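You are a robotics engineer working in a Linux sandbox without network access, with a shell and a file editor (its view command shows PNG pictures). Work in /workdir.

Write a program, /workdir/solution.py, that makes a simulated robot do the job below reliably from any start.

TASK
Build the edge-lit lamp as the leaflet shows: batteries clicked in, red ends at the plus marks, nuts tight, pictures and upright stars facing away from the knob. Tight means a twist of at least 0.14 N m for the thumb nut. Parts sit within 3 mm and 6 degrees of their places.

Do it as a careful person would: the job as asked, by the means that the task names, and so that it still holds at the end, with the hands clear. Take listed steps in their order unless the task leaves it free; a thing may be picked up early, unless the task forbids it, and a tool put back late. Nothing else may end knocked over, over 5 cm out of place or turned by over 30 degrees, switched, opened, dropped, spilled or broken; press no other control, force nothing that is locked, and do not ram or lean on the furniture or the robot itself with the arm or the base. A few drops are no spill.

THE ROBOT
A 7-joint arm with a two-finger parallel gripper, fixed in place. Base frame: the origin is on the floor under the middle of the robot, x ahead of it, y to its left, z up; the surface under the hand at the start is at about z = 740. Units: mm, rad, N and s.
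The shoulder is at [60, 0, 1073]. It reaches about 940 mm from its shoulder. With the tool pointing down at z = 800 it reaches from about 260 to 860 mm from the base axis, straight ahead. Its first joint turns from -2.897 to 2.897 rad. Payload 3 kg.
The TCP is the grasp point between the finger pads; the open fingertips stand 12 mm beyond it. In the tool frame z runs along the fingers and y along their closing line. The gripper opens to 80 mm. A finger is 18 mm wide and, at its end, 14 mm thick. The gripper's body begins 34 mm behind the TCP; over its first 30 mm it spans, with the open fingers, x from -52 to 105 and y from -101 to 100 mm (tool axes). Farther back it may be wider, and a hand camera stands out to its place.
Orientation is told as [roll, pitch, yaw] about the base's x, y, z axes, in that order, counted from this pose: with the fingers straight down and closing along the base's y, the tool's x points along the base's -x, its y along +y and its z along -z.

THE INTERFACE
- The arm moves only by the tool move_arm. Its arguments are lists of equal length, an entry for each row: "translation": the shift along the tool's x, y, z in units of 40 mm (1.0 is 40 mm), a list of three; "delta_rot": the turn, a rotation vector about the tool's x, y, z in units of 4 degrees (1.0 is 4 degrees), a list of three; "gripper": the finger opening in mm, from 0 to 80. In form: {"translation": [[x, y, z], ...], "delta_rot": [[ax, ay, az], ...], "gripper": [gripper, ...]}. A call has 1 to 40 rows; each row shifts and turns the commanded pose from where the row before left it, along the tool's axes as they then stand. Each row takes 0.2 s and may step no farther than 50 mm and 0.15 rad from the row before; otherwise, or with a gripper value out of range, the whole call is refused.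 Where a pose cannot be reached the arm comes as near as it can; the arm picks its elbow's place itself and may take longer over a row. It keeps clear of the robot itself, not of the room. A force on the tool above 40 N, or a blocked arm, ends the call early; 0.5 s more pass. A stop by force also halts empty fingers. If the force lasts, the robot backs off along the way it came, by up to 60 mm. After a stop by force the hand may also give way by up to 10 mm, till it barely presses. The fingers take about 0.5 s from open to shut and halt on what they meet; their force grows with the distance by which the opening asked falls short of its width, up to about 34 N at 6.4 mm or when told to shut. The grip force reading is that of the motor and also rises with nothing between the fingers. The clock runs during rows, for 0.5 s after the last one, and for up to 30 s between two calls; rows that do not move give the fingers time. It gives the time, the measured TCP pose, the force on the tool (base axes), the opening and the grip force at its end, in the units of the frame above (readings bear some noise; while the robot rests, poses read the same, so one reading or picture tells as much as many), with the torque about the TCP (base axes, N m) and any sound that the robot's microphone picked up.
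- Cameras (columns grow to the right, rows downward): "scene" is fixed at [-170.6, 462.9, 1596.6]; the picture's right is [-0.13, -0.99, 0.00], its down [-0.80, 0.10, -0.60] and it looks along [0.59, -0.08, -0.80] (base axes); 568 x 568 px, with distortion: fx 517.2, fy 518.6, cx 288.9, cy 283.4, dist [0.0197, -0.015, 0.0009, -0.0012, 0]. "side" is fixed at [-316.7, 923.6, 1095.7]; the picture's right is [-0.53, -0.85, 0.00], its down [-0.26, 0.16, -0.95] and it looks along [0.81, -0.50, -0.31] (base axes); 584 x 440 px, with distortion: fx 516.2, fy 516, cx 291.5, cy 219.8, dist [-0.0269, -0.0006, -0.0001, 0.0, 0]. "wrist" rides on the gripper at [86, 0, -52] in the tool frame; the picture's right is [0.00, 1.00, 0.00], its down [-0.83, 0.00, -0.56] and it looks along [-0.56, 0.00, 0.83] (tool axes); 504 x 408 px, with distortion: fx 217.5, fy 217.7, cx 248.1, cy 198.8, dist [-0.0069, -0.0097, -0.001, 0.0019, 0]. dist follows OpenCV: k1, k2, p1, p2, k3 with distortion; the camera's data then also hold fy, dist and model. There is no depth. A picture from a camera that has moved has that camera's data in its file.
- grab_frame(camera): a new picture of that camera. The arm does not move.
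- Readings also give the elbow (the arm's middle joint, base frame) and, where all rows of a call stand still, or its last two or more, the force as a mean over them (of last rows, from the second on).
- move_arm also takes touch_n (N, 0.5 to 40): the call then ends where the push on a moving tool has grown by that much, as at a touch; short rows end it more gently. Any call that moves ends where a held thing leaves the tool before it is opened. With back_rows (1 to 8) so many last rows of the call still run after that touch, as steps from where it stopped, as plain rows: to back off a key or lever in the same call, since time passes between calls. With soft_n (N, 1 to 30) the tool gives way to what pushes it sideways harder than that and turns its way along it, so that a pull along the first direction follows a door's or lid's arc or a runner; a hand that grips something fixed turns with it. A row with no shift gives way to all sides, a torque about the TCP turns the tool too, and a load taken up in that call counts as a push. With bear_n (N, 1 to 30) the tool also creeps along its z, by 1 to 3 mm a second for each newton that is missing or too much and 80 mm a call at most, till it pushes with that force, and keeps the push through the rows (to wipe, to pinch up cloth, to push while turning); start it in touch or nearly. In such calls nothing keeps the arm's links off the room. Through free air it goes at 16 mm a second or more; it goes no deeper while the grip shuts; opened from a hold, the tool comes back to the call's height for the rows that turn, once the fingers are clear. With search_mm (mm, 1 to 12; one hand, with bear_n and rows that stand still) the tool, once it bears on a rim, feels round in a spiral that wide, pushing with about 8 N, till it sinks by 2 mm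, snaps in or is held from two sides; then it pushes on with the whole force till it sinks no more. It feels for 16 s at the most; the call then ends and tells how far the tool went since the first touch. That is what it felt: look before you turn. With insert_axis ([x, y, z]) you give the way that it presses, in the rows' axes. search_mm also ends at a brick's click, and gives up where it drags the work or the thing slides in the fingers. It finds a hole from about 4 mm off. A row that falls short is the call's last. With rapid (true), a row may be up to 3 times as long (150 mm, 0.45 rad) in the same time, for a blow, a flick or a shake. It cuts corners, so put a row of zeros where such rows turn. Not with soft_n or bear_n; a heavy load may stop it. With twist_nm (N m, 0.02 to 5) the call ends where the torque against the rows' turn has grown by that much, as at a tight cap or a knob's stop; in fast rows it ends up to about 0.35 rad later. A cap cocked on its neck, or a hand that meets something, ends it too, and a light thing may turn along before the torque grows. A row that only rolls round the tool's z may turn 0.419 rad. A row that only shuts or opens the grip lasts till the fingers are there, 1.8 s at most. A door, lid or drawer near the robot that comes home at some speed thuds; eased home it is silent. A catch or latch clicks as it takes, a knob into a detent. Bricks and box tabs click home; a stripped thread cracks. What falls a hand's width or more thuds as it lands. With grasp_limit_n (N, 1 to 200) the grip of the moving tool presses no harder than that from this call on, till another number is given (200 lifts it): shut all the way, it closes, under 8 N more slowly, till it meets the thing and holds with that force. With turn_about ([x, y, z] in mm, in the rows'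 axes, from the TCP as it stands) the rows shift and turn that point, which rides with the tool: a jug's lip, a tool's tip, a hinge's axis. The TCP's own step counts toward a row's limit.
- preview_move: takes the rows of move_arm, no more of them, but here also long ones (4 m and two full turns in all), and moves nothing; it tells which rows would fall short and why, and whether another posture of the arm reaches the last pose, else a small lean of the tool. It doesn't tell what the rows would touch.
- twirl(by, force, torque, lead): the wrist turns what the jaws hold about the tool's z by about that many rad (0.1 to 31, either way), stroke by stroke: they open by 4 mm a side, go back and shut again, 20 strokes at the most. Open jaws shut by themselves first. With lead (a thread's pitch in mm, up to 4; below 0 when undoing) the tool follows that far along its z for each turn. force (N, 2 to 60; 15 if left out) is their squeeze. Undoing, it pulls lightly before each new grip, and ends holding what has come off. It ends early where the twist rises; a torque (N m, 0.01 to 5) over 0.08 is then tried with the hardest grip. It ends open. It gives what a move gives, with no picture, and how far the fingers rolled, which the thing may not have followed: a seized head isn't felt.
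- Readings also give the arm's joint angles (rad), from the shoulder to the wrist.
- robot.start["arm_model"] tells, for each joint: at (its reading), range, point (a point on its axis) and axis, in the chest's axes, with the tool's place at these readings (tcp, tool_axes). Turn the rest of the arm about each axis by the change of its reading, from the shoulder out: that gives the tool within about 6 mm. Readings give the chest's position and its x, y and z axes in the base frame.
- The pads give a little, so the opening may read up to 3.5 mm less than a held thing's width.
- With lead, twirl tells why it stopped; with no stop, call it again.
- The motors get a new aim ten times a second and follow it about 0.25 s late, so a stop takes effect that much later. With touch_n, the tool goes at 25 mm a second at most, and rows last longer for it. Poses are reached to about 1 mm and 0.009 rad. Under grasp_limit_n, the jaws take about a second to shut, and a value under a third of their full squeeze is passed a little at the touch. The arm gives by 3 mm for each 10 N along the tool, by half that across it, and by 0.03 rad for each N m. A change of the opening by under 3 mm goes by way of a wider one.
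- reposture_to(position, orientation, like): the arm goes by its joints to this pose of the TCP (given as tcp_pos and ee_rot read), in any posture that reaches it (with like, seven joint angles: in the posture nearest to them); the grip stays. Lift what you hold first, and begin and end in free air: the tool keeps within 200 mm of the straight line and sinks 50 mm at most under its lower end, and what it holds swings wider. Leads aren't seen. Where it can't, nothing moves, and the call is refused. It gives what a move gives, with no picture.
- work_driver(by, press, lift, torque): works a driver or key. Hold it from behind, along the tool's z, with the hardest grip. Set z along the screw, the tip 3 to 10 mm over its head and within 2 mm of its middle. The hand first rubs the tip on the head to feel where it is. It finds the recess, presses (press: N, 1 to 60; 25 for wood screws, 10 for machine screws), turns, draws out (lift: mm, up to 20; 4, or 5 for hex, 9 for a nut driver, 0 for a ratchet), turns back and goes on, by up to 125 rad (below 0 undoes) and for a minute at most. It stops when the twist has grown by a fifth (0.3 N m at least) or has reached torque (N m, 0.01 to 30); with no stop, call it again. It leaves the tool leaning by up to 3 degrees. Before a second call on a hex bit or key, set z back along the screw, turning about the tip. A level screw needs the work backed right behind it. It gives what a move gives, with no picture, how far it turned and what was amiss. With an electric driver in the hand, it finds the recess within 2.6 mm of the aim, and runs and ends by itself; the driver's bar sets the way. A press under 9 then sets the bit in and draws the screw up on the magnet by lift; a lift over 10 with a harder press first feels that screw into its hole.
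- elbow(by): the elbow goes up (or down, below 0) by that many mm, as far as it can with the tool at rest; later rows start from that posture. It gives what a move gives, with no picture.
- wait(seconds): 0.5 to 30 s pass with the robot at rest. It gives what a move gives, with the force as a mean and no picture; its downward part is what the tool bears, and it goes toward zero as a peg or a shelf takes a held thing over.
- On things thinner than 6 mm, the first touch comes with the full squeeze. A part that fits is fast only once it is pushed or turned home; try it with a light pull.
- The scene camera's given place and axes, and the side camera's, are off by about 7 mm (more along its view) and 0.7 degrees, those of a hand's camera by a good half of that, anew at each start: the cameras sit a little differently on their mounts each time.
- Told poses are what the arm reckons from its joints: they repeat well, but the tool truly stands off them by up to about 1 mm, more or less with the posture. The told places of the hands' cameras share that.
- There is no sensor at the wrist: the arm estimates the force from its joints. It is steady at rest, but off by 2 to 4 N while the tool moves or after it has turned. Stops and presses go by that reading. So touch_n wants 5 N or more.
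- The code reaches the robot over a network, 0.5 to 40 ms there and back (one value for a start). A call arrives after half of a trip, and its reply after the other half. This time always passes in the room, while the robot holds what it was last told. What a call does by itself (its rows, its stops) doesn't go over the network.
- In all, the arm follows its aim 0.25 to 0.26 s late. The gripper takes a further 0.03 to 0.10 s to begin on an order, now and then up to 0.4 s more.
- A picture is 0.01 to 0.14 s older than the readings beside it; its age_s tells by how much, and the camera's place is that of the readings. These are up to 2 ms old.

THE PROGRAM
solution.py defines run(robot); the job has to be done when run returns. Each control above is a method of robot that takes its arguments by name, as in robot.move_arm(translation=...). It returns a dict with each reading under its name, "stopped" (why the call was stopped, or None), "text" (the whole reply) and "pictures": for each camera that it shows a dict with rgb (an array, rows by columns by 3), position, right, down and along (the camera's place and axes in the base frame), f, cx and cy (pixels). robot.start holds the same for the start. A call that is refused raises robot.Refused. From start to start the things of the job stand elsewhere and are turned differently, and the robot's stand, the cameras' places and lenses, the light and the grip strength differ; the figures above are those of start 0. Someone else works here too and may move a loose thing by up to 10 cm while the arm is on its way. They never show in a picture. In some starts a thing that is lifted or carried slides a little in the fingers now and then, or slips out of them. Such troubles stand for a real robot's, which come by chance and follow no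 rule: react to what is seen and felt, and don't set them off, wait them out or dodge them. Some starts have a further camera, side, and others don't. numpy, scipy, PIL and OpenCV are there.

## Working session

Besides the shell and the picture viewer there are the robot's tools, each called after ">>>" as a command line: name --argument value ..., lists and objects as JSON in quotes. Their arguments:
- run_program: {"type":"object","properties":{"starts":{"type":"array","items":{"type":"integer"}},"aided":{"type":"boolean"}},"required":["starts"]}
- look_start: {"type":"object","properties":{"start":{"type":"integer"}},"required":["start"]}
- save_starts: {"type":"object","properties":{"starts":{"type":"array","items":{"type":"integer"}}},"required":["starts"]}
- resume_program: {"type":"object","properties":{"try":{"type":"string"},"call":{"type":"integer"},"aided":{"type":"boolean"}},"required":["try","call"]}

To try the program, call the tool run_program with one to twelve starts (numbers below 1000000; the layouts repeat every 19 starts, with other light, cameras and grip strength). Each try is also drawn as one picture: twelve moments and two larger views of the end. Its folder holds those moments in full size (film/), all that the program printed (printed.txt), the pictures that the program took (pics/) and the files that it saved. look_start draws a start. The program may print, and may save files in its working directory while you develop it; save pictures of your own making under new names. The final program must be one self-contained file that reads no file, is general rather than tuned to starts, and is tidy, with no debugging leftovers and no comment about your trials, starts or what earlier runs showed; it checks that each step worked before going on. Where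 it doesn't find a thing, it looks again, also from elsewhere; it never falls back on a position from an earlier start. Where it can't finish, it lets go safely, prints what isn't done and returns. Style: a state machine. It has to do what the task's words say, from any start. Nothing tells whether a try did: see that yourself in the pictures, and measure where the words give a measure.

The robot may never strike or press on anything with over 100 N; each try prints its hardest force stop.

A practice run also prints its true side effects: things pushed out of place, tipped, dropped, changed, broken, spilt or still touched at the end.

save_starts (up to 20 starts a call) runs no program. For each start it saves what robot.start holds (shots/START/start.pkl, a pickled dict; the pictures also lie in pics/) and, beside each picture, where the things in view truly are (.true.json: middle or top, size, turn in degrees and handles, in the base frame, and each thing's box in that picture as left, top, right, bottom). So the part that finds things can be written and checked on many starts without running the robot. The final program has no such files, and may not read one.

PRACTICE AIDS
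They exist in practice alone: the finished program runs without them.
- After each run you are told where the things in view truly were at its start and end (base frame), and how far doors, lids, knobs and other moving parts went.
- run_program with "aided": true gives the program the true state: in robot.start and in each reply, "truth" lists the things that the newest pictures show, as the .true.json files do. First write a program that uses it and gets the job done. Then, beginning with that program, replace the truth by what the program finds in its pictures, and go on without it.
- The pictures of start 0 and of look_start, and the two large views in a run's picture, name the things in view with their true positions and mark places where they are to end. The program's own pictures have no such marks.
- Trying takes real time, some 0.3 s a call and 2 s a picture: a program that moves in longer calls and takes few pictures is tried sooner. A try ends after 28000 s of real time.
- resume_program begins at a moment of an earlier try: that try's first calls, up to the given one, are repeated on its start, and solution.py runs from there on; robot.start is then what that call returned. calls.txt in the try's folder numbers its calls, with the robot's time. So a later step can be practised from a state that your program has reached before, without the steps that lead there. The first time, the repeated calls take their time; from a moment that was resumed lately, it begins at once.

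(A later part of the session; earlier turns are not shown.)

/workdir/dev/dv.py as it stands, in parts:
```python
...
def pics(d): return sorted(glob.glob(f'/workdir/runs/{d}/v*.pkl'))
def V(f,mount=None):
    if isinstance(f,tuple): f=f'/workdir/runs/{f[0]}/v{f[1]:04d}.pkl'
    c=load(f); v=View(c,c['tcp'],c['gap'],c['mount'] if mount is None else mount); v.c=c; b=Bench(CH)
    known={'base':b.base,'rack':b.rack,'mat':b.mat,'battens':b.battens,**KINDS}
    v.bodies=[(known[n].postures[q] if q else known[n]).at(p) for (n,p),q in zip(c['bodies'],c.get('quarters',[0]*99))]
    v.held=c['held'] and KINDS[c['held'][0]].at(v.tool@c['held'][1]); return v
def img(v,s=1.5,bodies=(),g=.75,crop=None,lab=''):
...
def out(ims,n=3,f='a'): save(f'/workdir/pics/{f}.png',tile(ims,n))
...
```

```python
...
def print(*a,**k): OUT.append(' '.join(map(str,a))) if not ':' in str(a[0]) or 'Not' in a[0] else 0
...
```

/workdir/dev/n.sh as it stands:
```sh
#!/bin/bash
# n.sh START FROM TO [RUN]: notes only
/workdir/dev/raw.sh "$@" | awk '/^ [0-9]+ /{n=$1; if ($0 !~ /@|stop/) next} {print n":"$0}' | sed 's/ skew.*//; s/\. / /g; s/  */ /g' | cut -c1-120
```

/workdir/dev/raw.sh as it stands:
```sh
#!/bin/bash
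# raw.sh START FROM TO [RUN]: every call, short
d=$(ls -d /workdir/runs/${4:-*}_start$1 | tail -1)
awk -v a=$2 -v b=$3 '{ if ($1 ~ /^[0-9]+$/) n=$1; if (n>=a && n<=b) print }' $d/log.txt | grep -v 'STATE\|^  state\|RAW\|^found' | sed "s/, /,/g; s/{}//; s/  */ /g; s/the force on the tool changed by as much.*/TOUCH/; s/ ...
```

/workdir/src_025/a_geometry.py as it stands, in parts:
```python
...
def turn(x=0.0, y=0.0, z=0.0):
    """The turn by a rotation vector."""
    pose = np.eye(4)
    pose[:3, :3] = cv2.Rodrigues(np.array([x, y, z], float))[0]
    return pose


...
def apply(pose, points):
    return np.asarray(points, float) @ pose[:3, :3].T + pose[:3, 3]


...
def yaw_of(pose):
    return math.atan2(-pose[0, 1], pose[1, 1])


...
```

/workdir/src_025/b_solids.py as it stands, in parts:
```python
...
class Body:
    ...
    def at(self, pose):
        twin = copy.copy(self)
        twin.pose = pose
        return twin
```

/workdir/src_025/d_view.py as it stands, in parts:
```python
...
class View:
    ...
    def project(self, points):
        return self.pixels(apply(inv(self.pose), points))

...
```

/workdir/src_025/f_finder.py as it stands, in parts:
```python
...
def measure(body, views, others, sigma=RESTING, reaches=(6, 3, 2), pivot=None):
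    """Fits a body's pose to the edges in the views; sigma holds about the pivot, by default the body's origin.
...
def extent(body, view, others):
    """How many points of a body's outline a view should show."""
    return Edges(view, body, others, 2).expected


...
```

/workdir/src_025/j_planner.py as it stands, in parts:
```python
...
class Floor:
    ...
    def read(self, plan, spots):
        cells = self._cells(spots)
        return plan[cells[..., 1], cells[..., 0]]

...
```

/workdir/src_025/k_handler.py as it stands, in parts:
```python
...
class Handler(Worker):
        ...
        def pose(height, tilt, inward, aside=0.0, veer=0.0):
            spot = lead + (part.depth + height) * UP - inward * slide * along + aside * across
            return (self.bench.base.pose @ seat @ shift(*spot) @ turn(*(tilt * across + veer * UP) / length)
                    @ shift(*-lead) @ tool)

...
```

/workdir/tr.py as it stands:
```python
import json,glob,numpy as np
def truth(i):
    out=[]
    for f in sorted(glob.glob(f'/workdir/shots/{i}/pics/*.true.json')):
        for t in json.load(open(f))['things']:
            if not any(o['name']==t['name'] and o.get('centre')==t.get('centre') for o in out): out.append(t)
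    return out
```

```bash
cd /workdir; dev/n.sh 74 0 190 025 | head -60; echo ======; dev/n.sh 75 0 120 025 | head -40
```

```text
24: 24 m 20 {8.0} [620.7,474.6,763.2] [0.0,0.0,-2.428] F[0.4,0.4,1.2] g0.0/20.4 @ 12:TOUCH
25: base way [ 75.3 -49.3 0 0 0 1900 ] [battery,battery,nut]
25:STEP 0 battery PARK cost 0.0 grip [0 0 5.] [ 0 0 -1.] -1.0
29: seen battery [ 0.4 -0.2 0.1 -0 -0.5 -3.7] 0.85
39: 39 m 7 {6} [203.1,655.8,752.4] [0.003,0.0,0.005] F[-0.1,-1.6,1.5] g12.8/26.0 @ 7:TOUCH
41: base way [ 75.3 -49.3 0 0 0 1900 ] [battery,nut]
41:STEP 0 nut PARK cost 0.0 grip [ 0 0 15.] [ 0 0 -1.] 0.5
45: seen nut [ 1.2 0.6 0.1 -0.1 0.1 42.9] 1.0
55: 55 m 7 {6} [613.6,266.2,754.7] [0.004,-0.002,2.88] F[0.1,-0.1,0.8] g20.2/25.8 @ 7:TOUCH
57: base way [ 75.3 -49.3 0 0 0 1900 ] [battery]
57:STEP 0 battery PARK cost 1.0 grip [0 0 6.] [ 0 0 -1.] 0.0
61: seen battery [ -0 0.1 -0 -0.1 -0.4 -248.8] 0.64
71: 71 m 7 {6} [683.0,111.2,758.0] [-0.002,0.002,-1.571] F[-0.9,-0.6,0.2] g48.8/26.4 @ 6:TOUCH
73: base way [ 89.1 -46.5 0 0 0 1600 ] []
77: seen base [-0.1 -0.3 -0.1 -0 0.1 -0 ] 0.97
88: seen base [-0.4 4.8 -0 -0 0 -0.2] 0.06
88: base way [ 53.3 -34 0 0 0 1000 ] []
91: seen base [-0.9 -0.1 -0.1 -0.3 -0.6 0.3] 0.99
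102: seen base [ 2.7 0.8 -0 0 0 -5.2] 0.06
102: base way [ -38.2 -15.6 0 0 0 -200 ] [blue bar]
102:STEP 0 blue bar PARK cost 0.0 grip [ 0 0 22.] [ 0 0 -1.] -1.0
105: seen blue bar [ 1.1 0.1 -0.6 -0.3 -1 1.7] 1.0
115: 115 m 7 {6} [392.2,411.1,761.4] [0.0,0.002,0.006] F[-2.6,-1.7,1.5] g13.3/26.0 @ 7:TOUCH
117: base way [ -38.2 -15.6 0 0 0 -200 ] [blue bar]
117:STEP 0 blue bar PARK cost 0.0 grip [ 0 0 22.] [ 0 0 -1.] -1.0
121: seen blue bar [-0.1 0.2 -0.5 -0.2 -1 7.5] 1.0
133: base way [ -38.2 -15.6 0 0 0 -200 ] [blue bar]
133:STEP 0 blue bar PARK cost 0.0 grip [ 0 0 22.] [ 0 0 -1.] -1.0
137: seen blue bar [-0.3 0.1 -0.5 -0.4 -1 7.6] 1.0
147: 147 m 7 {6} [393.5,411.3,761.6] [0.0,0.0,-0.003] F[0.1,2.0,-0.3] g13.3/26.0 @ 7:TOUCH
149: base way [ -38.2 -15.6 0 0 0 -200 ] [blue bar]
149:STEP 0 blue bar PARK cost 0.0 grip [ 0 0 22.] [ 0 0 -1.] -1.0
153: seen blue bar [ 0.1 0.7 -0.5 -0.4 -1 -0.4] 1.0
165: base way [ -38.2 -15.6 0 0 0 -200 ] [blue bar]
165:STEP 0 blue bar PARK cost 0.0 grip [ 0 0 22.] [ 0 0 -1.] -1.0
169: seen blue bar [ 0.7 0.5 -0.5 -0.4 -0.7 -0.9] 1.0
179: 179 m 7 {6} [392.9,410.9,761.6] [0.002,0.0,-0.003] F[-2.0,-1.9,1.1] g13.3/25.8 @ 7:TOUCH
181: base way [ -38.2 -15.6 0 0 0 -200 ] [blue bar]
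181:STEP 0 blue bar PARK cost 0.0 grip [ 0 0 22.] [ 0 0 -1.] -1.0
185: seen blue bar [-0.2 -0.1 -0.4 -0.1 -1 -0.9] 1.0
======
24: 24 m 20 {8.0} [540.5,547.2,763.3] [0.002,0.004,-2.292] F[-0.6,1.0,1.0] g0.0/22.1 @ 11:TOUCH
25: base way [ -48.9 -134.6 0 0 0 200 ] [battery,nut,nut,nut,blue bar,pink bar]
25:STEP 0 battery PARK cost 0.0 grip [0 0 5.] [ 0 0 -1.] -1.0
29: seen battery [ 0.3 -0.3 0.2 -0 -1 -2 ] 1.0
41: base way [ -48.9 -134.6 0 0 0 200 ] [nut,nut,nut,blue bar,pink bar]
41:STEP 0 nut PARK cost 0.0 grip [ 0 0 15.] [ 0 0 -1.] -0.9
45: seen nut [ -0.2 0.7 0.2 0.1 0.1 -50.1] 1.0
55: 55 m 7 {6} [279.5,666.9,754.7] [0.002,0.0,0.525] F[-0.7,-0.6,0.2] g20.0/30.3 @ 7:TOUCH
57: base way [ -48.9 -134.6 0 0 0 200 ] [nut,nut,blue bar,pink bar]
57:STEP 0 pink bar PARK cost 0.0 grip [ 0 0 20.] [ 0 0 -1.] -1.0
61: seen pink bar [ 0.3 0.3 -0.1 1.1 -1 -1.2] 0.97
73: base way [ -48.9 -134.6 0 0 0 200 ] [nut,nut,blue bar,pink bar]
73:STEP 0 pink bar PARK cost 0.0 grip [ 0 0 20.] [ 0 0 -1.] -1.0
77: seen pink bar [ 0.7 0.1 -0.3 0.6 -1.1 1.2] 0.99
87: 87 m 7 {6} [250.4,626.6,759.8] [0.002,0.0,0.003] F[0.1,-1.5,0.2] g13.2/29.8 @ 7:TOUCH
89: base way [ -48.9 -134.6 0 0 0 200 ] [nut,nut,blue bar,pink bar]
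89:STEP 0 pink bar PARK cost 0.0 grip [ 0 0 20.] [ 0 0 -1.] -1.0
93: seen pink bar [-0.1 0.1 -0.2 0.8 -1.3 0.9] 0.97
103: 103 m 7 {6} [250.2,627.1,760.1] [0.002,0.0,0.002] F[1.0,-0.4,0.1] g13.2/30.1 @ 7:TOUCH
105: base way [ -48.9 -134.6 0 0 0 200 ] [nut,nut,blue bar,pink bar]
105:STEP 0 pink bar PARK cost 0.0 grip [ 0 0 20.] [ 0 0 -1.] -1.0
109: seen pink bar [-0.2 0.3 -0.2 1 -0.7 1.3] 0.97
```

```bash
cd /workdir; dev/n.sh 80 60 330 025 | cut -c1-110 | head -120
```

```text
62: seen blue bar [ 0.7 0.6 -0.4 -0.3 -1.4 0.2] 0.98
67:SETBACK the blue bar slipped out of the fingers
72: found [(2,[87.0,576.0,740.0],2.4)]
72: right 2 [70,144,4] True
72:STEP 1 blue bar PARK cost 0.5 grip [-28 0 14.] [ 0 0 -1.] -1.0
75: seen blue bar [ 0.4 0.8 -0 -0.2 -1.1 -2.8] 0.99
75: posture 2 0.99 [ 0 0 -0 0 0 0.2]
85: 85 m 7 {6} [-55.0,686.6,757.1] [-0.002,-0.002,0.0] F[-1.0,-1.6,-1.1] g16.5/34.4 @ 6:TOUCH
91: found [(2,[-27.0,684.0,739.0],0.0)]
91: right 2 [70,144,4] True
91:STEP 1 blue bar PARK cost 1.4 grip [48 0 17.] [-0.68 0 -0.73] -0.7
94: seen blue bar [-0.3 -0.1 -0.4 0.1 0.8 -3.1] 1.0
94: posture 2 1.0 [-0 -0 -0.1 0 0 0 ]
101: 101 repo 0 [227.6,567.5,882.0] [0.005,-0.159,1.407] F[0.6,4.4,-1.1] g0.0/23.8 stopped:the held thing left
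101:SETBACK the blue bar slipped out of the fingers
106: found []
109: seen base [ 0.1 -0.2 -0 0.1 0 -0.2] 0.98
109:STEP 1 blue bar cost 0.9 grip [ 0 0 25.] [-0.39 0 -0.92] -0.9
112: seen blue bar [ 0.6 0.1 -0.2 -1 -0.1 -1.1] 0.98
112: posture 0 0.98 [ 0 -0 -0.2 0 0 -0 ]
121: seen base [ 0.3 0.1 0.3 -0.1 -0.1 -0.1] 0.96
121: held [-0.5 0.2 0.6 -1.2 -1.6 3.8] 1.0
123: entered [ 0.3 0.5 -0.9 0.4 7.1 3.3]
124: short -0.7
131: seen base [-0.3 -0 -0 0 0.1 -0.4] 0.97
131: SEATED blue bar [ -0.1 -0 1.1 -3.5 -14.5 4.4] 1.0
131:STEP 2 green bar cost 0.1 grip [ 0 0 22.] [ 0 0 -1.] -1.0
134: seen green bar [ 0.9 -0.6 -0.2 0.7 -0.2 17.7] 0.99
139:SETBACK the green bar slipped out of the fingers
144: found [(2,[75.0,608.0,739.0],2.5)]
144: right 2 [64,144,14] True
144:STEP 2 green bar PARK cost 0.0 grip [ 0 0 14.] [ 0 0 -1.] -1.0
147: seen green bar [ 0.6 0.2 0.2 -0.2 -0.8 -3.6] 0.93
147: posture 2 0.93 [-0 -0 0.1 0 0 0 ]
157: 157 m 7 {6} [108.4,596.7,753.7] [0.0,0.0,-0.002] F[-0.9,0.7,2.0] g17.2/33.4 @ 7:TOUCH
163: found [(2,[108.0,598.0,740.0],-0.0)]
163: right 2 [64,144,14] True
163:STEP 2 green bar PARK cost 0.4 grip [48 0 17.] [-0.58 0 -0.81] -0.8
166: seen green bar [-0.3 -0.4 -0.7 -0.1 0.1 2.3] 1.0
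166: posture 2 1.0 [-0 -0 -0.1 0 0 0 ]
177: 177 m 7 {6} [116.3,588.8,847.6] [0.0,-0.953,2.358] F[-0.1,0.0,2.2] g17.2/34.3 @ 7:TOUCH
183: found [(1,[109.0,596.0,739.0],0.8)]
183: right 1 [76,76,32] True
183:STEP 2 green bar PARK cost 0.0 grip [ 0 0 112.] [ 0 0 -1.] -1.0
186: seen green bar [-0.6 0.1 0 -2.2 1.2 -3.2] 0.95
186: posture 1 0.95 [-0 -0 0 0 0 -0.8]
196: 196 m 7 {6} [108.7,596.1,851.0] [0.0,-0.001,2.353] F[-1.1,1.9,-0.3] g13.5/33.9 @ 7:TOUCH
202: found [(1,[108.0,598.0,739.0],2.3)]
202: right 1 [76,76,32] True
202:STEP 2 green bar PARK cost 0.0 grip [ -8 0 108.] [ 0.73 0 -0.68] -0.7
205: seen green bar [-0.7 1 0.9 -0.6 0.1 35.4] 0.66
205: posture 1 0.9 [ -0.1 0.1 0.1 0 0 -3134.2]
205:SETBACK the green bar is not where it was
207: right 1 [76,76,32] True
207:STEP 2 green bar PARK cost 0.0 grip [ 0 0 112.] [ 0 0 -1.] 1.0
210: seen green bar [ 0.2 0.5 -0.2 0.2 -1 -26.5] 0.9
210: posture 1 0.8 [ -0 0 -0.1 0 0 3141.1]
210:SETBACK the green bar is not where it was
212: right 1 [76,76,32] True
212:STEP 2 green bar PARK cost 0.0 grip [ -8 0 108.] [ 0.73 0 -0.68] -0.7
215: seen green bar [ 0.3 0.4 0.1 1.1 0.3 14.7] 0.63
215: posture 1 0.78 [ -0.1 0.1 0.1 0 0 -3128.8]
215:SETBACK the green bar is not where it was
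217: right 1 [76,76,32] True
217:STEP 2 green bar PARK cost 0.0 grip [ 0 0 112.] [ 0 0 -1.] 1.0
220: seen green bar [ -0 0.6 -0.1 1 -1 -33.7] 0.89
220: posture 1 0.8 [ 0.2 -0 0.1 0 0 -3136 ]
220:SETBACK the green bar is not where it was
222: right 1 [76,76,32] True
222:STEP 2 green bar PARK cost 0.0 grip [ -8 0 108.] [ 0.73 0 -0.68] -0.7
225: seen green bar [-0.3 0.4 1 0.8 1 17.7] 0.64
225: posture 1 0.93 [ -0 -0.2 0.2 0 0 3119.1]
225:SETBACK the green bar is not where it was
227: right 1 [76,76,32] True
227:STEP 2 green bar PARK cost 0.0 grip [ 0 0 112.] [ 0 0 -1.] 1.0
230: seen green bar [-0.7 0.2 -0.3 0.6 -0.6 3.1] 0.9
230: posture 1 0.85 [ 0.1 -0.1 -0.2 0 0 -3137.1]
230:SETBACK the green bar is not where it was
232: right 1 [76,76,32] True
232:STEP 2 green bar PARK cost 0.0 grip [ -8 0 108.] [ 0.73 0 -0.68] -0.7
235: seen green bar [-0.2 0.5 0.3 1 0.6 17.6] 0.59
235: posture 1 0.85 [ -1.4 0.4 0.5 0 0 -3105.7]
235:SETBACK the green bar is not where it was
237: right 1 [76,76,32] True
237:STEP 2 green bar PARK cost 0.0 grip [ 0 0 112.] [ 0 0 -1.] 1.0
240: seen green bar [ -0.7 0.9 -0.2 0.4 -1.3 -64.2] 0.88
240: posture 1 0.88 [-0 -0 -0.2 0 0 0.8]
250: 250 m 7 {6} [108.9,596.6,854.2] [-0.001,0.0,0.003] F[1.6,1.6,1.5] g13.5/33.2 @ 7:TOUCH
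256: found [(1,[110.0,598.0,739.0],0.0)]
256: right 1 [76,76,32] True
256:STEP 2 green bar PARK cost 0.0 grip [ 0 0 112.] [ 0 0 -1.] -1.0
259: seen green bar [-0.6 -0.4 0.3 -1.4 1 -7.2] 0.96
259: posture 1 0.96 [-0.2 -0 0.2 0 0 -0.1]
269: 269 m 7 {6} [108.7,596.5,851.6] [-0.002,-0.002,2.356] F[-0.4,0.4,0.9] g13.5/34.2 @ 7:TOUCH
275: found [(1,[108.0,598.0,739.0],2.3)]
275: right 1 [76,76,32] True
275:STEP 2 green bar PARK cost 0.0 grip [ -8 0 108.] [ 0.73 0 -0.68] -0.7
278: seen green bar [-0.8 0.7 0.8 1.2 0.4 34.8] 0.62
278: posture 1 0.86 [ 0 -0.1 0.1 0 0 3133.5]
278:SETBACK the green bar is not where it was
280: right 1 [76,76,32] True
280:STEP 2 green bar PARK cost 0.0 grip [ 0 0 112.] [ 0 0 -1.] 1.0
283: seen green bar [ 0.1 -0 -0.1 -0.5 -1 -12.8] 0.89
283: posture 1 0.89 [-0.1 -0 -0.1 0 0 1.1]
293: 293 m 7 {6} [108.6,596.4,852.2] [0.003,0.0,-0.003] F[-0.5,0.0,0.5] g13.5/33.8 @ 7:TOUCH
299: found [(1,[108.0,596.0,740.0],-0.0)]
299: right 1 [76,76,32] True
299:STEP 2 green bar PARK cost 0.0 grip [ 0 0 112.] [ 0 0 -1.] -1.0
302: seen green bar [-1 0 0.3 -2 1.2 1.8] 0.97
302: posture 1 0.97 [-0.1 0 0.2 0 0 0.5]
312: 312 m 7 {6} [108.4,596.3,851.8] [-0.002,0.002,2.354] F[-1.4,1.1,2.1] g13.5/34.2 @ 7:TOUCH
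318: found [(1,[109.0,596.0,739.0],2.3)]
318: right 1 [76,76,32] True
318:STEP 2 green bar PARK cost 0.0 grip [ -8 0 108.] [ 0.73 0 -0.68] -0.7
321: seen green bar [ 0.1 0.9 0.4 0.5 -0.3 28.9] 0.62
321: posture 1 0.86 [ -0.5 0.3 0.4 0 0 -3103.3]
321:SETBACK the green bar is not where it was
323: right 1 [76,76,32] True
323:STEP 2 green bar PARK cost 0.0 grip [ 0 0 112.] [ 0 0 -1.] 1.0
326: seen green bar [ 0.4 0.7 0 -0.1 -1.2 -57.8] 0.88
```

```bash
cd /workdir; cat dev/ghost.py; cat dev/dv.py
```

```text
# runs the real Job on a kinematic ghost arm, from saved surveys
exec(open('/workdir/dev/p1.py').read().split("def simulate")[0])
def dump(j): pass
OUT=[]
def note(*a, when=True):
    if a[0]=='STEP':
        if a[3] or a[5]>2.5 or a[2]=='pink pane': OUT.append(f"{'park-' if a[3] else ''}{a[2]}({a[5]}{' %s %.1f'%(a[7][[0,2]],a[8][0]) if 'pane' in a[2] and 'panel' not in a[2] else ''})")
        G.ctx=a[2]
    elif a[0]=='SETBACK': OUT.append('!'+str(a[1]).upper())
    elif a[0]==' base way' and not a[2]: OUT.append(f'base{a[1][[0,1,5]].round()}')
    elif a[0]==' pull': OUT.append(f'rack{a[1]}{a[2]}')
    elif a[0]==' deck at': OUT.append('pulldeck')
    elif a[0]=='STATE': G.state=a[1]
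def print(*a,**k): OUT.append(' '.join(map(str,a))) if not ':' in str(a[0]) or 'Not' in a[0] else 0
class G: state=ctx=''; seen=set(); t=0
def flag(s):
    k=(s.split('=')[0],G.state,G.ctx)
    if k not in G.seen: G.seen.add(k); OUT.append(f'[{G.state[:4]} {G.ctx}: {s}]')
class Robot:
    class Refused(Exception): pass
    def __init__(s,i): s.start=load(f'/workdir/shots/{i}/start.pkl')
def ghost(i):
    OUT.clear(); G.seen=set(); t0=time.time(); job=Job(Robot(i)); h=job.hand; a=h.arm; B=job.bench
    if i==7: job.floor=restore_bench(B,load(sorted(glob.glob(f'/workdir/runs/020_start45/s0*.pkl'))[0]))
    elif i<12: job.floor=restore_bench(B,load(sorted(glob.glob(f'/workdir/runs/012_start{i+19}/s0*.pkl'))[0]))
    else:
        B0,F=bench_of(i); B.__dict__.update({k:v for k,v in B0.__dict__.items() if k!='chain'}); F.bench=B; job.floor=F
    job.rack_home=B.rack.pose; im0=draw(B,job.floor); a.opening=0
    def check(p,target):
        s=CH.stretch(p)-FULL_STRETCH
        if s>3: flag(f'stretch={s:.0f}')
        cl=B.cloud(target,*[B.battens]*(G.ctx=='deck')); cl=cl[norm(cl-p[:3,3],axis=1)<300]
        f,m=B.room(p,a.gap,cl)
        if f<-1 and G.state not in('PULL_RACK','RETURN_RACK','PULL_DECK'): flag(f'finger={f:.1f}')
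        if m<1 and G.state not in('PULL_RACK','RETURN_RACK','PLACE_BASE'): flag(f'palm={m:.1f}')
    def rows(poses,**o):
        if 'grasp_limit_n' in o: a.gap=(19 if G.state=='PLACE_BASE' else job.plan.grip.width-1) if a.opening==0 else a.opening
        elif not h.held and G.state not in('PLACE_BASE','TIGHTEN'): a.gap=a.opening
        for p in poses[::-3]: check(p,B.base if G.state=='PLACE_BASE' else job.plan and job.plan.part if G.state!='FIT' or h.held else None)
        a.aim=a.pose=poses[-1]; a.stopped=None; a.heard='snap'; j=CH.solve(a.pose); a.joints=a.joints if j is None else j; return True
    def swing(goal,j):
        r=h._way_room(a.joints,j,B.cloud())
        if r<8: flag(f'way={r:.0f}')
        a.aim=a.pose=goal; a.joints=j; a.stopped=None; return True
    def feel(step,**o):
        if step[2]==-16 and G.state=='FIT': a.move(shift(z=-9)@a.aim); return False
        if G.state in('FIT','PARK') and G.ctx not in('pink pane','green pane'): step=step+(4 if G.ctx=='battery' and G.state=='FIT' else 2.5)*UP
        a.move(shift(*step)@a.aim); return True
    def twirl(**o):
        cl=B.cloud(B.fitted[job.step]); r=min(B.room(a.pose@turn(z=q),30,cl)[1] for q in turns(24))
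        if r<5: flag(f'twirl={r:.0f}')
        a.stopped='torque asked'; return 37
    a._rows,a.swing,a.feel,a.twirl=rows,swing,feel,twirl
    h.picture=lambda:None; h.sight=lambda b,v:True; h.sight_held=lambda v,s:None; h.lean_of=lambda p,v:np.eye(4); globals()['extent']=lambda *a:99; B.find_parts=lambda *a,**k:None
    def survey(): OUT.append('SURVEY'); return State.GIVE_UP
    job.survey=survey
    def recover(): return None
    job.recover=recover
    job.run(State.CHOOSE)
    sys.stdout.write(f'{i}: '+' '.join(OUT)+f' {time.time()-t0:.0f}s\n'); sys.stdout.flush()
    im=np.ascontiguousarray(np.hstack([im0,draw(B,job.floor)])); cv2.putText(im,str(i),(5,20),0,.7,(255,0,0),2); return im
if __name__=='__main__':
    from multiprocessing import Pool
    L=[int(a) for a in sys.argv[1:]] or range(19)
    out(Pool(2).map(ghost,L,1)[:6],2)
import sys,glob,time,os; sys.path[:0]=['/workdir','/workdir/dev']
for f in sorted(glob.glob('/workdir/src/[a-z]_*.py')): exec(compile(open(f).read(),f,'exec'))
from geo import load,save,tile,gam
from tr import truth
np.set_printoptions(precision=2,suppress=True,linewidth=200)
KINDS=make_kinds(); CH=Chain(load('/workdir/shots/0/start.pkl'))
def pics(d): return sorted(glob.glob(f'/workdir/runs/{d}/v*.pkl'))
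def V(f,mount=None):
    if isinstance(f,tuple): f=f'/workdir/runs/{f[0]}/v{f[1]:04d}.pkl'
    c=load(f); v=View(c,c['tcp'],c['gap'],c['mount'] if mount is None else mount); v.c=c; b=Bench(CH)
    known={'base':b.base,'rack':b.rack,'mat':b.mat,'battens':b.battens,**KINDS}
    v.bodies=[(known[n].postures[q] if q else known[n]).at(p) for (n,p),q in zip(c['bodies'],c.get('quarters',[0]*99))]
    v.held=c['held'] and KINDS[c['held'][0]].at(v.tool@c['held'][1]); return v
def img(v,s=1.5,bodies=(),g=.75,crop=None,lab=''):
    im=cv2.resize(gam(np.clip(v.rgb*190,0,255),g),None,fx=s,fy=s,interpolation=cv2.INTER_CUBIC)
    for b in bodies:
        e=Edges(v,b,[o for o in [*v.bodies,v.held] if o and o.name!=b.name],2)
        if not len(e.points): continue
        T=inv(v.pose)@b.pose
        for p,m in zip(v.pixels(apply(T,e.points)),e.misfit(T)): cv2.circle(im,tuple(int(x) for x in((p+.5)*s*16-8)),10,(0,255,0) if abs(m)<.6 else (255,0,0),-1,cv2.LINE_AA,4)
    if crop: im=im[int(crop[1]*s):int(crop[3]*s),int(crop[0]*s):int(crop[2]*s)]
    im=np.ascontiguousarray(im); cv2.putText(im,lab,(3,14),0,.5,(255,255,0),1); return im
def out(ims,n=3,f='a'): save(f'/workdir/pics/{f}.png',tile(ims,n))
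def six(a,b): return offset(a,b)*[1,1,1,1e3,1e3,1e3]
def note(*a, when=True): pass
exec((lambda s:s[s.index('def restore_bench'):s.index('def restore(')])(open('/workdir/dev/hooks.py').read()))
def qi(p): return [q.solids for q in p.postures].index(p.solids) if p.postures else 0
```

```bash
cd /workdir; dev/raw.sh 80 62 68 025; dev/raw.sh 80 97 102 025; dev/raw.sh 80 135 140 025; echo; grep -n 'slipped' runs/02[015]*/log.txt | cut -c1-100; dev/n.sh 81 25 175 025 | cut -c1-100 | head -70
```

```text
 62 picture
 seen blue bar [ 0.7 0.6 -0.4 -0.3 -1.4 0.2] 0.98
 63 m 5 [74.0,562.2,783.4] [0.002,0.002,2.355] F[-0.4,-0.4,-1.2] g28.1/0.0 
 64 m 6 {8.0} [74.0,562.1,763.7] [0.002,0.002,2.355] F[2.4,0.8,3.3] g28.1/0.3 
 65 m 3 {8.0} [74.1,562.2,761.1] [0.002,0.0,2.355] F[-2.1,-1.5,-0.8] g28.1/0.0 
 66 m 2 GRIP [74.1,562.2,761.0] [0.002,0.0,2.355] F[-1.8,-0.5,-1.8] g13.2/34.0 
 67 m 5 [73.9,562.1,796.1] [0.002,0.0,2.355] F[-1.9,-0.6,-2.7] g0.0/25.3 
SETBACK the blue bar slipped out of the fingers
 68 m 2 GRIP [73.9,562.1,796.1] [0.002,0.0,2.355] F[-2.0,-0.6,-3.8] g11.9/0.1 
 97 m 3 {8.0} [21.2,684.6,755.9] [0.002,0.747,0.005] F[1.2,-0.1,0.5] g23.4/0.0 
 98 m 2 GRIP [21.2,684.6,755.9] [0.002,0.749,0.003] F[2.0,-0.1,0.8] g17.2/33.7 
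 99 m 5 [20.8,684.1,791.0] [0.002,0.747,0.005] F[1.3,-2.1,-1.8] g17.2/33.7 
 100 m 1 [20.8,683.7,817.5] [0.0,0.747,0.003] F[0.3,-0.1,-1.0] g17.2/34.2 
 101 repo 0 [227.6,567.5,882.0] [0.005,-0.159,1.407] F[0.6,4.4,-1.1] g0.0/23.8 stopped:the held thing left the tool; the commanded pose is now the mea
SETBACK the blue bar slipped out of the fingers
 102 m 2 GRIP [226.3,567.7,882.1] [0.005,-0.159,1.407] F[0.6,4.4,-1.0] g11.9/0.0 
 135 m 5 [86.1,623.1,783.2] [-0.002,0.002,2.544] F[-0.5,6.0,-2.4] g28.1/0.1 
 136 m 6 {8.0} [86.1,623.7,763.7] [-0.002,0.002,2.544] F[-2.3,1.8,1.6] g28.1/0.1 
 137 m 3 {8.0} [86.3,623.8,760.9] [-0.002,0.002,2.544] F[1.3,-0.4,-2.2] g28.1/0.1 
 138 m 2 GRIP [86.3,623.8,760.8] [-0.002,0.002,2.544] F[1.6,-0.8,-2.1] g13.2/34.4 
 139 m 5 [86.4,623.4,796.0] [-0.002,0.002,2.544] F[0.3,-1.6,-3.4] g0.0/26.4 
SETBACK the green bar slipped out of the fingers
 140 m 2 GRIP [86.4,623.5,796.1] [-0.002,0.002,2.544] F[0.1,-1.7,-2.6] g11.9/0.2 

runs/020_start57/log.txt:43:SETBACK the pink bar slipped out of the fingers
runs/020_start57/log.txt:126:SETBACK the pink bar slipped out of the fingers
runs/020_start57/log.txt:442:SETBACK the battery slipped out of the fingers
runs/020_start58/log.txt:42:SETBACK the nut slipped out of the fingers
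runs/020_start70/log.txt:498:SETBACK the nut slipped out of the fingers
runs/021_start63/log.txt:92:SETBACK the blue bar slipped out of the fingers
runs/021_start63/log.txt:500:SETBACK the nut slipped out of the fingers
runs/021_start65/log.txt:588:SETBACK the nut slipped out of the fingers
runs/025_start72/log.txt:723:SETBACK the nut slipped out of the fingers
runs/025_start80/log.txt:88:SETBACK the blue bar slipped out of the fingers
runs/025_start80/log.txt:145:SETBACK the blue bar slipped out of the fingers
runs/025_start80/log.txt:207:SETBACK the green bar slipped out of the fingers
runs/025_start81/log.txt:195:SETBACK the green bar slipped out of the fingers
runs/025_start81/log.txt:276:SETBACK the green bar slipped out of the fingers
25: base way [-28.3 -14.2 0 0 0 0 ] [nut,pink bar]
25:STEP 0 nut PARK cost 0.0 grip [ 0 0 15.] [ 0 0 -1.] 0.5
29: seen nut [ 0.1 -0.3 0.1 -0 -0.1 -1.9] 0.95
39: 39 m 7 {6} [405.5,419.6,755.0] [-0.002,0.002,1.044] F[0.5,0.4,-0.5] g20.3/26.9 @ 7:TOUCH
41: base way [-28.3 -14.2 0 0 0 0 ] [pink bar]
41:STEP 0 pink bar PARK cost 0.0 grip [ 0 0 20.] [ 0 0 -1.] -1.0
45: seen pink bar [ 0.4 0.6 -0.4 -1.2 -2.5 -1.3] 0.98
57: base way [-28.3 -14.2 0 0 0 0 ] []
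61: seen base [-0.1 -0.2 -0.1 -0.5 0.4 -1.3] 0.97
72: seen base [ 3.7 2.6 -0.3 -0 -0 24.4] 0.99
72:STEP 0 pink bar cost 0.0 grip [ 0 0 20.] [ 0 0 -1.] -1.0
75: seen pink bar [ 0.3 0.4 -0.6 0.3 -1.9 1.8] 0.97
84: seen base [ 0 0.2 0 -0.3 0.5 -0 ] 0.98
84: held [-0.3 0.2 0.5 1.1 -8.9 -1.7] 0.94
86: entered [-0.2 -0.5 0.7 -0.9 -1.9 -1.9]
87: short 0.4
93: seen base [ 0.2 -0.4 -0.1 -0.2 0 -1.1] 0.98
93: SEATED pink bar [-0 0.4 0.3 -7.8 2.3 0.2] 0.85
93:STEP 1 blue bar cost 0.1 grip [ 0 0 22.] [ 0 0 -1.] -1.0
96: seen blue bar [ -0.2 7.5 -0.3 -0.5 -0.5 -20.8] 0.47
96:SETBACK the blue bar is not where it was
101: found [(0,[375.0,557.0,740.0],2.4)]
101:STEP 1 blue bar cost 0.1 grip [ 0 0 22.] [ 0 0 -1.] -1.0
104: seen blue bar [ 0.1 0.1 -0.6 0.1 -1.9 -2.6] 0.95
113: seen base [-0.1 0.1 0.1 -0 0.5 -0.6] 0.96
113: held [-0.2 0.2 0.1 -1 -9.3 -1.1] 0.96
115: entered [ 0.6 -0.2 1 0 -4.9 5.1]
116: short -1.3
123: seen base [-0.6 -1.8 0 0 0.1 -0.3] 0.98
123: SEATED blue bar [-0 0.3 -1.5 -3.2 10.8 -0.3] 0.95
123:STEP 2 green bar cost 0.1 grip [ 0 0 22.] [ 0 0 -1.] -1.0
126: seen green bar [ 0.2 0.2 -0.6 1.8 -2.3 -1 ] 0.98
131:SETBACK the green bar slipped out of the fingers
136: found [(2,[276.0,581.0,740.0],2.4)]
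136: right 2 [68,144,19] True
136:STEP 2 green bar PARK cost 0.5 grip [-48 0 17.] [ 0.58 -0 -0.81] 0.8
139: seen green bar [ 0 -0.2 -0.5 0.1 -0.5 -0.6] 1.0
139: posture 2 1.0 [ 0 0 -0.1 0 0 0 ]
149: 149 m 7 {6} [232.1,637.6,848.3] [0.01,-0.951,2.347] F[0.9,-0.2,0.7] g17.6/27.5 @ 7:TOUCH
155: found [(1,[224.0,645.0,740.0],0.7)]
155: right 1 [122,122,34] True
155:STEP 2 green bar PARK cost 0.0 grip [ -8 0 108.] [ 0.73 0 -0.68] -0.7
158: seen green bar [-0.4 -1.3 -0.5 -0.5 -0.1 17.2] 1.0
158: posture 1 0.98 [-0.1 0 -0.2 0 0 0.6]
168: 168 m 7 {6} [230.3,644.2,757.6] [-0.002,0.752,2.356] F[0.6,-0.3,-1.0] g13.7/27.3 @ 7:TOUCH
174: found [(0,[265.0,610.0,740.0],2.4)]
174:STEP 2 green bar cost 0.1 grip [ 0 0 22.] [ 0 0 -1.] -1.0
```

```bash
cd /workdir; ls runs/025_start80/v0[12]*.pkl | tr '\n' ' ' | sed 's/runs.025_start80.//g'; cat > dev/k1.py <<'EOF'
exec(open('/workdir/dev/dv.py').read())
ims=[]
for n in (181,186,200,205,210,240):
    f=[p for p in pics('025_start80') if int(p[-8:-4])>=n][0]
    v=V(f); bar=[b for b in v.bodies if b.name=='green bar'][0]
    c=v.project(apply(bar.pose,[(0,0,80)]))[0]
    x0,y0=int(np.clip(c[0]-80,0,344)),int(np.clip(c[1]-100,0,208))
    others=[b for b in v.bodies if b is not bar]
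    s=[]
    for spin in (0,math.pi):
        p,sh,_=measure(bar.at(bar.pose@turn(z=spin)),[v],others); s.append((round(sh,2),extent(bar.at(p),v,others)))
    print(f[-8:-4],round(yaw_of(bar.pose),2),s)
    ims.append(img(v,2.5,[],crop=(x0,y0,x0+160,y0+200),lab=f[-8:-4]))
out(ims,3)
EOF
python dev/k1.py
```

```text
v0106.pkl v0109.pkl v0112.pkl v0121.pkl v0131.pkl v0134.pkl v0144.pkl v0147.pkl v0163.pkl v0166.pkl v0183.pkl v0186.pkl v0202.pkl v0205.pkl v0210.pkl v0215.pkl v0220.pkl v0225.pkl v0230.pkl v0235.pkl v0240.pkl v0256.pkl v0259.pkl v0275.pkl v0278.pkl v0283.pkl v0299.pkl 0183 -2.36 [(np.float64(0.74), 163), (np.float64(0.75), 196)]
0186 0.79 [(np.float64(0.95), 303), (np.float64(0.92), 179)]
0202 2.36 [(np.float64(0.79), 177), (np.float64(0.76), 169)]
0205 2.34 [(np.float64(0.66), 323), (np.float64(0.9), 204)]
0210 -0.76 [(np.float64(0.9), 202), (np.float64(0.79), 322)]
0240 -0.73 [(np.float64(0.88), 202), (np.float64(0.72), 322)]
```

View /workdir/pics/a.png

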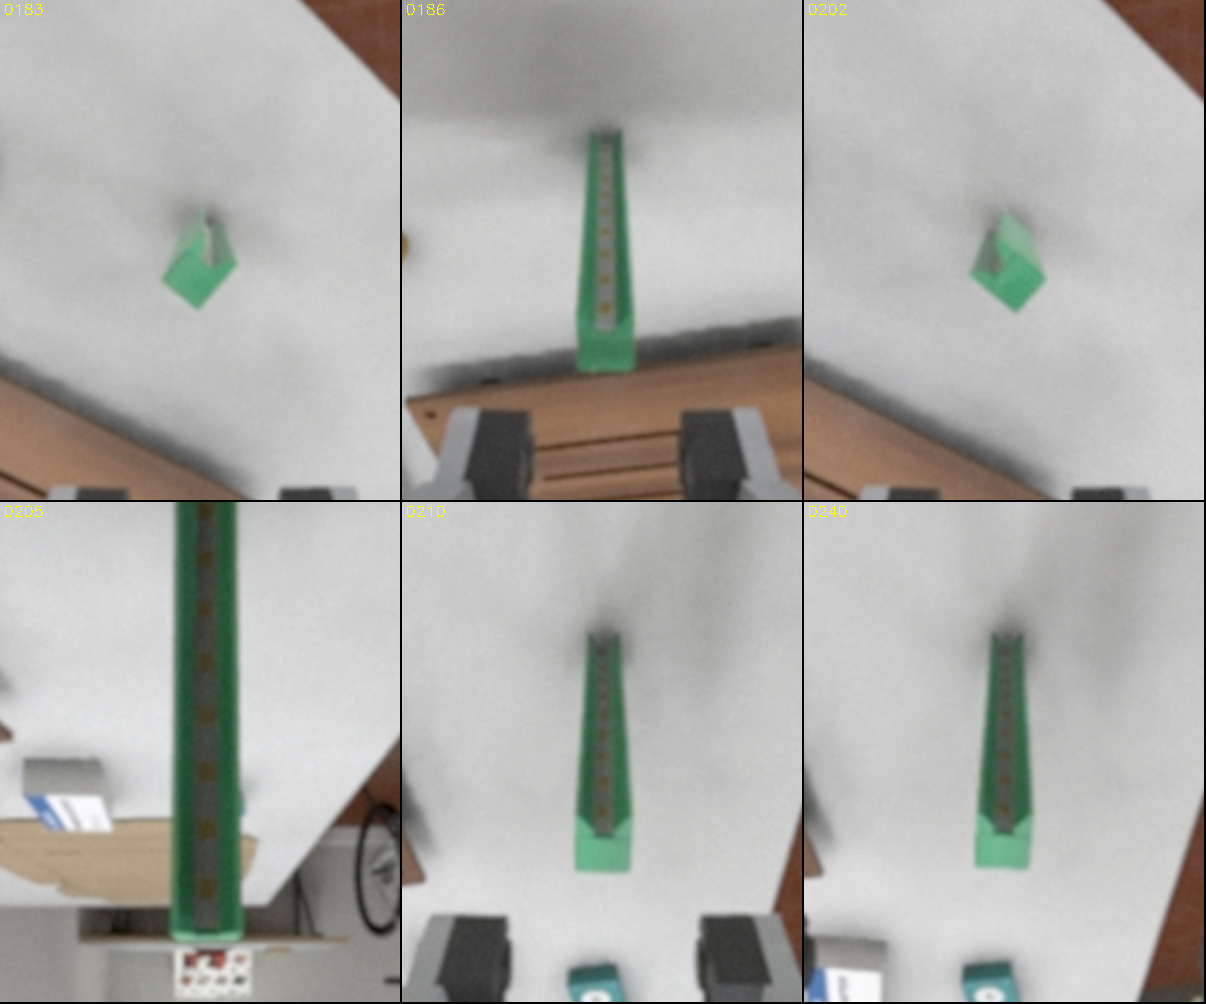

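```bash
cd /workdir; dev/n.sh 83 75 365 025 | cut -c1-125 | grep -v 'entered\|held \|short\|SEATED' | head -90
```

```text
77: seen base [-0 0.1 -0 -0.1 -0 -0.5] 0.99
89: seen base [ 0.5 0.3 -0.1 0.1 -0.2 -1.7] 0.99
89:STEP 0 pink bar PARK cost 14.0 grip [-48 0 23.] [-0.58 0 -0.81] -0.8
93: seen pink bar [ 0.9 0.7 -0.2 0.3 -0.1 -2.2] 0.87
97:SETBACK the pink bar was not gripped
103: found [(0,[509.0,659.0,740.0],3.1)]
103:STEP 0 pink bar PARK cost 6.6 grip [-28 0 22.] [-0.2 0 -0.98] 1.0
106: seen pink bar [-1.2 -0.2 -0.6 -0 -0.1 1.2] 0.78
118:STEP 0 pink bar cost 0.0 grip [ 0 0 20.] [ 0 0 -1.] 1.0
122: seen pink bar [-0.5 -0.1 -0.6 0.4 1.9 2.4] 0.98
131: seen base [ 0.2 1.7 -0 0 0 -10.9] 0.08
131:SETBACK the lamp is not where it was
136: seen base [-5.5 -8.8 0 0 0 28 ] 0.13
139: seen base [ 0.3 0.2 0.1 -0.2 -0.3 0.1] 0.96
142: 142 m 3 {8.0} [492.7,485.1,771.0] [-0.002,0.004,-2.337] F[-0.3,0.0,1.8] g13.0/39.4 @ 3:TOUCH
148: seen base [-0.1 -0 0.2 0 -0.2 -1.9] 0.99
148:STEP 1 blue bar cost 0.1 grip [ 0 0 22.] [ 0 0 -1.] -1.0
151: seen blue bar [ 0.3 0.1 -0.4 -0.2 -0.9 0.4] 0.93
160: seen base [-0 0.2 0.2 -0.3 -0.5 -0.7] 0.95
170: seen base [ 0.1 -1.5 -0.1 0.2 -0.1 0.6] 0.98
173: seen base [ 0.2 -0.1 0.1 -0.2 0.1 0.5] 0.94
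176: PROUD blue bar 0.40169950298297863
176:STEP 2 green bar cost 0.1 grip [ 0 0 22.] [ 0 0 -1.] -1.0
180: seen green bar [ 0 0.2 -0.6 1.4 -0.1 -1.3] 0.99
189: seen base [-0.1 0 0.1 -0.2 -0.1 -1.1] 0.84
199: seen base [ 0.4 1.3 0.1 -0 -0.2 -1.7] 0.98
199:STEP 3 battery cost 1.9 grip [0 0 5.] [ 0 0 -1.] -1.0
202: seen battery [-0.7 -0.2 0.3 -0 -0.5 -0.3] 1.0
211: seen base [-0.1 0.3 0.4 -0.4 0 -0.3] 0.9
219: seen base [ 0.6 -2.3 -0 0 -0.1 5.5] 0.97
219:STEP 4 battery PARK cost 2.8 grip [0 0 9.] [ 0 0.52 -0.85] 0.0
222: seen battery [-0.2 -0.3 0 0 0 4.8] 0.95
232: 232 m 7 {6} [296.9,521.5,755.4] [-0.002,0.546,2.36] F[-0.7,0.9,1.0] g48.2/37.5 @ 7:TOUCH
234:STEP 4 battery cost 2.2 grip [6 0 7.] [-0.39 0 -0.92] -0.9
238: seen battery [ 0.2 -1.1 0.4 0 -0.1 127.5] 1.0
247: seen base [-0.2 0.4 0.2 0.2 -0.1 0.8] 0.94
255: seen base [ 0.3 -1.3 0 0.1 -0.2 -1.5] 0.98
258: found [(0,[822.0,292.0,747.0],-2.7)]
258: pull 120 []
261: seen rack [-0.1 -0.3 -0.1 0.8 -0.1 -0.2] 0.84
270: seen rack [ 3.1 5.3 -0.9 1.6 -0.4 72.3] 0.69
270:STEP 5 battery PARK cost 3.7 grip [-6 0 6.] [-0.2 0 -0.98] -1.0
273: seen battery [-0.7 -0.1 0.3 0 -0.7 -8.3] 0.97
276:SETBACK the fingers met something on the way down to the battery
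282: found [(0,[822.0,292.0,747.0],-2.7)]
282:STEP 5 battery PARK cost 3.6 grip [-6 0 6.] [-0.2 0 -0.98] -1.0
285: seen battery [-0.4 0 0.3 0 -0.9 -1 ] 1.0
288:SETBACK the fingers met something on the way down to the battery
294: found [(0,[822.0,292.0,748.0],-2.7)]
294:STEP 5 battery PARK cost 3.5 grip [-6 0 6.] [-0.2 0 -0.98] -1.0
297: seen battery [-1.2 -0.4 0.1 0 -0.5 -5.2] 0.96
300:SETBACK the fingers met something on the way down to the battery
325:SETBACK no battery was found
330: found [(0,[822.0,292.0,747.0],-2.7)]
330:STEP 5 battery PARK cost 3.6 grip [-6 0 6.] [-0.2 0 -0.98] -1.0
333: seen battery [-0.1 0.1 0.3 0 -0.8 2.5] 1.0
336:SETBACK the fingers met something on the way down to the battery
361:SETBACK no battery was found
```

```bash
cd /workdir; dev/raw.sh 83 262 290 025; dev/raw.sh 83 93 98 025; cat > dev/k2.py <<'EOF'
exec(open('/workdir/dev/dv.py').read())
ims=[]
for n in (270,273,282,285):
    f=[p for p in pics('025_start83') if int(p[-8:-4])>=n][0]
    v=V(f); ims.append(img(v,1.3,[b for b in v.bodies if b.name in('battery','blue pane','rack')],lab=f[-8:-4]))
out(ims,2)
EOF
python dev/k2.py
```

```text
 262 m 10 [738.3,344.4,840.8] [0.002,-0.345,0.819] F[-1.9,-0.8,0.0] g29.9/0.1 
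 263 m 6 {8.0} [739.0,343.8,821.8] [0.002,-0.345,0.819] F[-0.1,-0.6,0.3] g29.9/0.0 
 264 m 3 {8.0} [738.6,344.0,819.0] [0.002,-0.345,0.819] F[0.1,-0.3,0.5] g29.9/0.0 
 265 m 26 [653.9,254.0,820.3] [0.0,-0.351,0.817] F[3.5,3.7,2.8] g29.9/0.0 
 266 m 5 [652.8,253.1,858.1] [0.002,-0.349,0.817] F[-0.1,0.3,-0.3] g29.9/0.1 
 267 m 2 [652.7,252.9,889.1] [0.002,-0.347,0.819] F[-0.1,1.1,-1.1] g29.9/0.1 
 268 repo 0 [647.7,224.7,1025.0] [0.0,0.296,0.363] F[1.2,0.1,-2.2] g29.9/0.0 
 269 m 2 [647.8,224.8,1024.9] [0.002,0.296,0.363] F[1.1,0.1,-1.9] g29.9/0.1 
 270 picture
 seen rack [ 3.1 5.3 -0.9 1.6 -0.4 72.3] 0.69
STEP 5 battery PARK cost 3.7 grip [-6. 0. 6.] [-0.2 0. -0.98] -1.0 skew [0. 0. 0.]
 271 repo 0 [827.5,294.8,833.7] [0.0,0.201,-2.67] F[0.4,2.5,-2.3] g29.9/0.0 
 272 m 5 [827.1,294.9,798.4] [0.0,0.199,-2.67] F[-0.7,2.4,-0.9] g29.9/0.1 
 273 picture
 seen battery [-0.7 -0.1 0.3 0. -0.7 -8.3] 0.97
 274 m 5 [827.9,294.9,776.1] [0.0,0.201,-2.679] F[0.6,3.1,-0.8] g27.7/0.1 
 275 m 6 {8.0} [829.3,296.2,761.6] [-0.002,0.206,-2.679] F[0.1,-1.0,-1.5] g27.7/0.1 the forearm leant on something,up to 12 N
 276 m 3 {8.0} [830.2,297.1,762.0] [-0.003,0.211,-2.681] F[-1.5,0.3,-0.4] g27.7/0.1 the forearm leant on something,up to 21 N
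SETBACK the fingers met something on the way down to the battery
 277 m 2 GRIP [830.2,296.6,762.3] [-0.001,0.213,-2.683] F[-0.9,0.0,-0.7] g39.6/0.1 the forearm leant on something,up to 22 N
 278 m 4 [827.5,295.1,783.4] [0.002,0.2,-2.681] F[-2.2,0.9,0.1] g39.6/0.1 the forearm leant on something,up to 21 N
 279 m 2 [827.5,295.2,834.2] [0.002,0.198,-2.681] F[-1.0,0.4,0.0] g39.6/0.0 
 280 repo 0 [788.4,279.7,936.0] [-0.002,-0.1,0.369] F[0.7,-2.5,1.9] g39.6/0.0 
 281 m 2 [788.6,279.6,936.4] [-0.002,-0.101,0.369] F[0.7,-2.1,2.1] g39.6/0.1 
 282 picture
 found [(0,[822.0,292.0,747.0],-2.7)]
STEP 5 battery PARK cost 3.6 grip [-6. 0. 6.] [-0.2 0. -0.98] -1.0 skew [0. 0. 0.]
 283 repo 0 [827.2,294.9,833.6] [-0.002,0.199,-2.672] F[-1.8,-0.3,0.9] g39.6/0.1 
 284 m 5 [827.0,295.0,798.6] [-0.002,0.199,-2.672] F[-0.2,-0.6,0.2] g39.6/0.2 
 285 picture
 seen battery [-0.4 0. 0.3 0. -0.9 -1. ] 1.0
 286 m 5 [828.2,294.9,776.0] [-0.002,0.199,-2.672] F[-1.5,-0.2,-0.2] g27.7/0.0 
 287 m 6 {8.0} [829.2,296.5,761.3] [-0.004,0.204,-2.672] F[0.5,-0.1,1.4] g27.7/0.0 the forearm leant on something,up to 10 N
 288 m 3 {8.0} [830.2,296.9,761.7] [-0.004,0.21,-2.674] F[0.3,0.8,0.0] g27.7/0.1 the forearm leant on something,up to 19 N
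SETBACK the fingers met something on the way down to the battery
 289 m 2 GRIP [830.7,297.2,762.0] [-0.002,0.21,-2.674] F[0.6,0.7,-0.3] g39.6/0.1 the forearm leant on something,up to 23 N
 290 m 4 [828.0,295.1,783.6] [0.0,0.197,-2.672] F[-0.4,1.2,0.0] g39.6/0.1 the forearm leant on something,up to 22 N
 93 picture
 seen pink bar [ 0.9 0.7 -0.2 0.3 -0.1 -2.2] 0.87
 94 m 5 [599.4,662.1,785.1] [-0.004,0.616,-3.03] F[-0.8,1.5,-0.2] g72.0/0.1 
 95 m 6 {8.0} [599.3,662.0,766.0] [-0.004,0.616,-3.03] F[0.7,0.0,0.2] g72.0/0.1 
 96 m 3 {8.0} [599.4,662.1,763.3] [-0.004,0.616,-3.03] F[0.5,0.6,0.7] g72.0/0.1 
 97 m 2 GRIP [599.7,662.3,763.0] [-0.004,0.616,-3.03] F[-1.0,0.2,-1.9] g0.0/30.8 
SETBACK the pink bar was not gripped
 98 m 2 GRIP [599.7,662.3,763.0] [-0.004,0.616,-3.03] F[-1.1,0.3,-1.8] g4.0/0.2 
```

```bash
cd /workdir; grep -c 'leant' runs/0[12]*/log.txt | grep -v ':0'; grep -h 'leant' runs/0[12]*/log.txt | sed 's/.* g[0-9.]*\/[0-9.]* //' | sed 's/up to.*//' | sort | uniq -c; grep -h 'RAW' runs/025_start83/log.txt | head -3 | cut -c1-500
```

```text
runs/021_start64/log.txt:3
runs/025_start83/log.txt:16
     19 the forearm leant on something, 
   RAW {'stopped': None, 't': 380.3, 'contact_force': [-1.9, -1.6, 9.4], 'wrist_torque': [-0.16, 0.14, 0.08], 'finger_gap': 12.6, 'grasp_force': 38.5, "joints allow a turn about the tool's z of": [2.618, -4.363], 'heard': 'snap'}
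   RAW {'stopped': None, 't': 439.6, 'contact_force': [-4.9, -3.7, 8.6], 'wrist_torque': [-0.17, -0.11, 0.13], 'finger_gap': 13.0, 'grasp_force': 38.6, "joints allow a turn about the tool's z of": [2.269, -4.014], 'heard': 'snap'}
```

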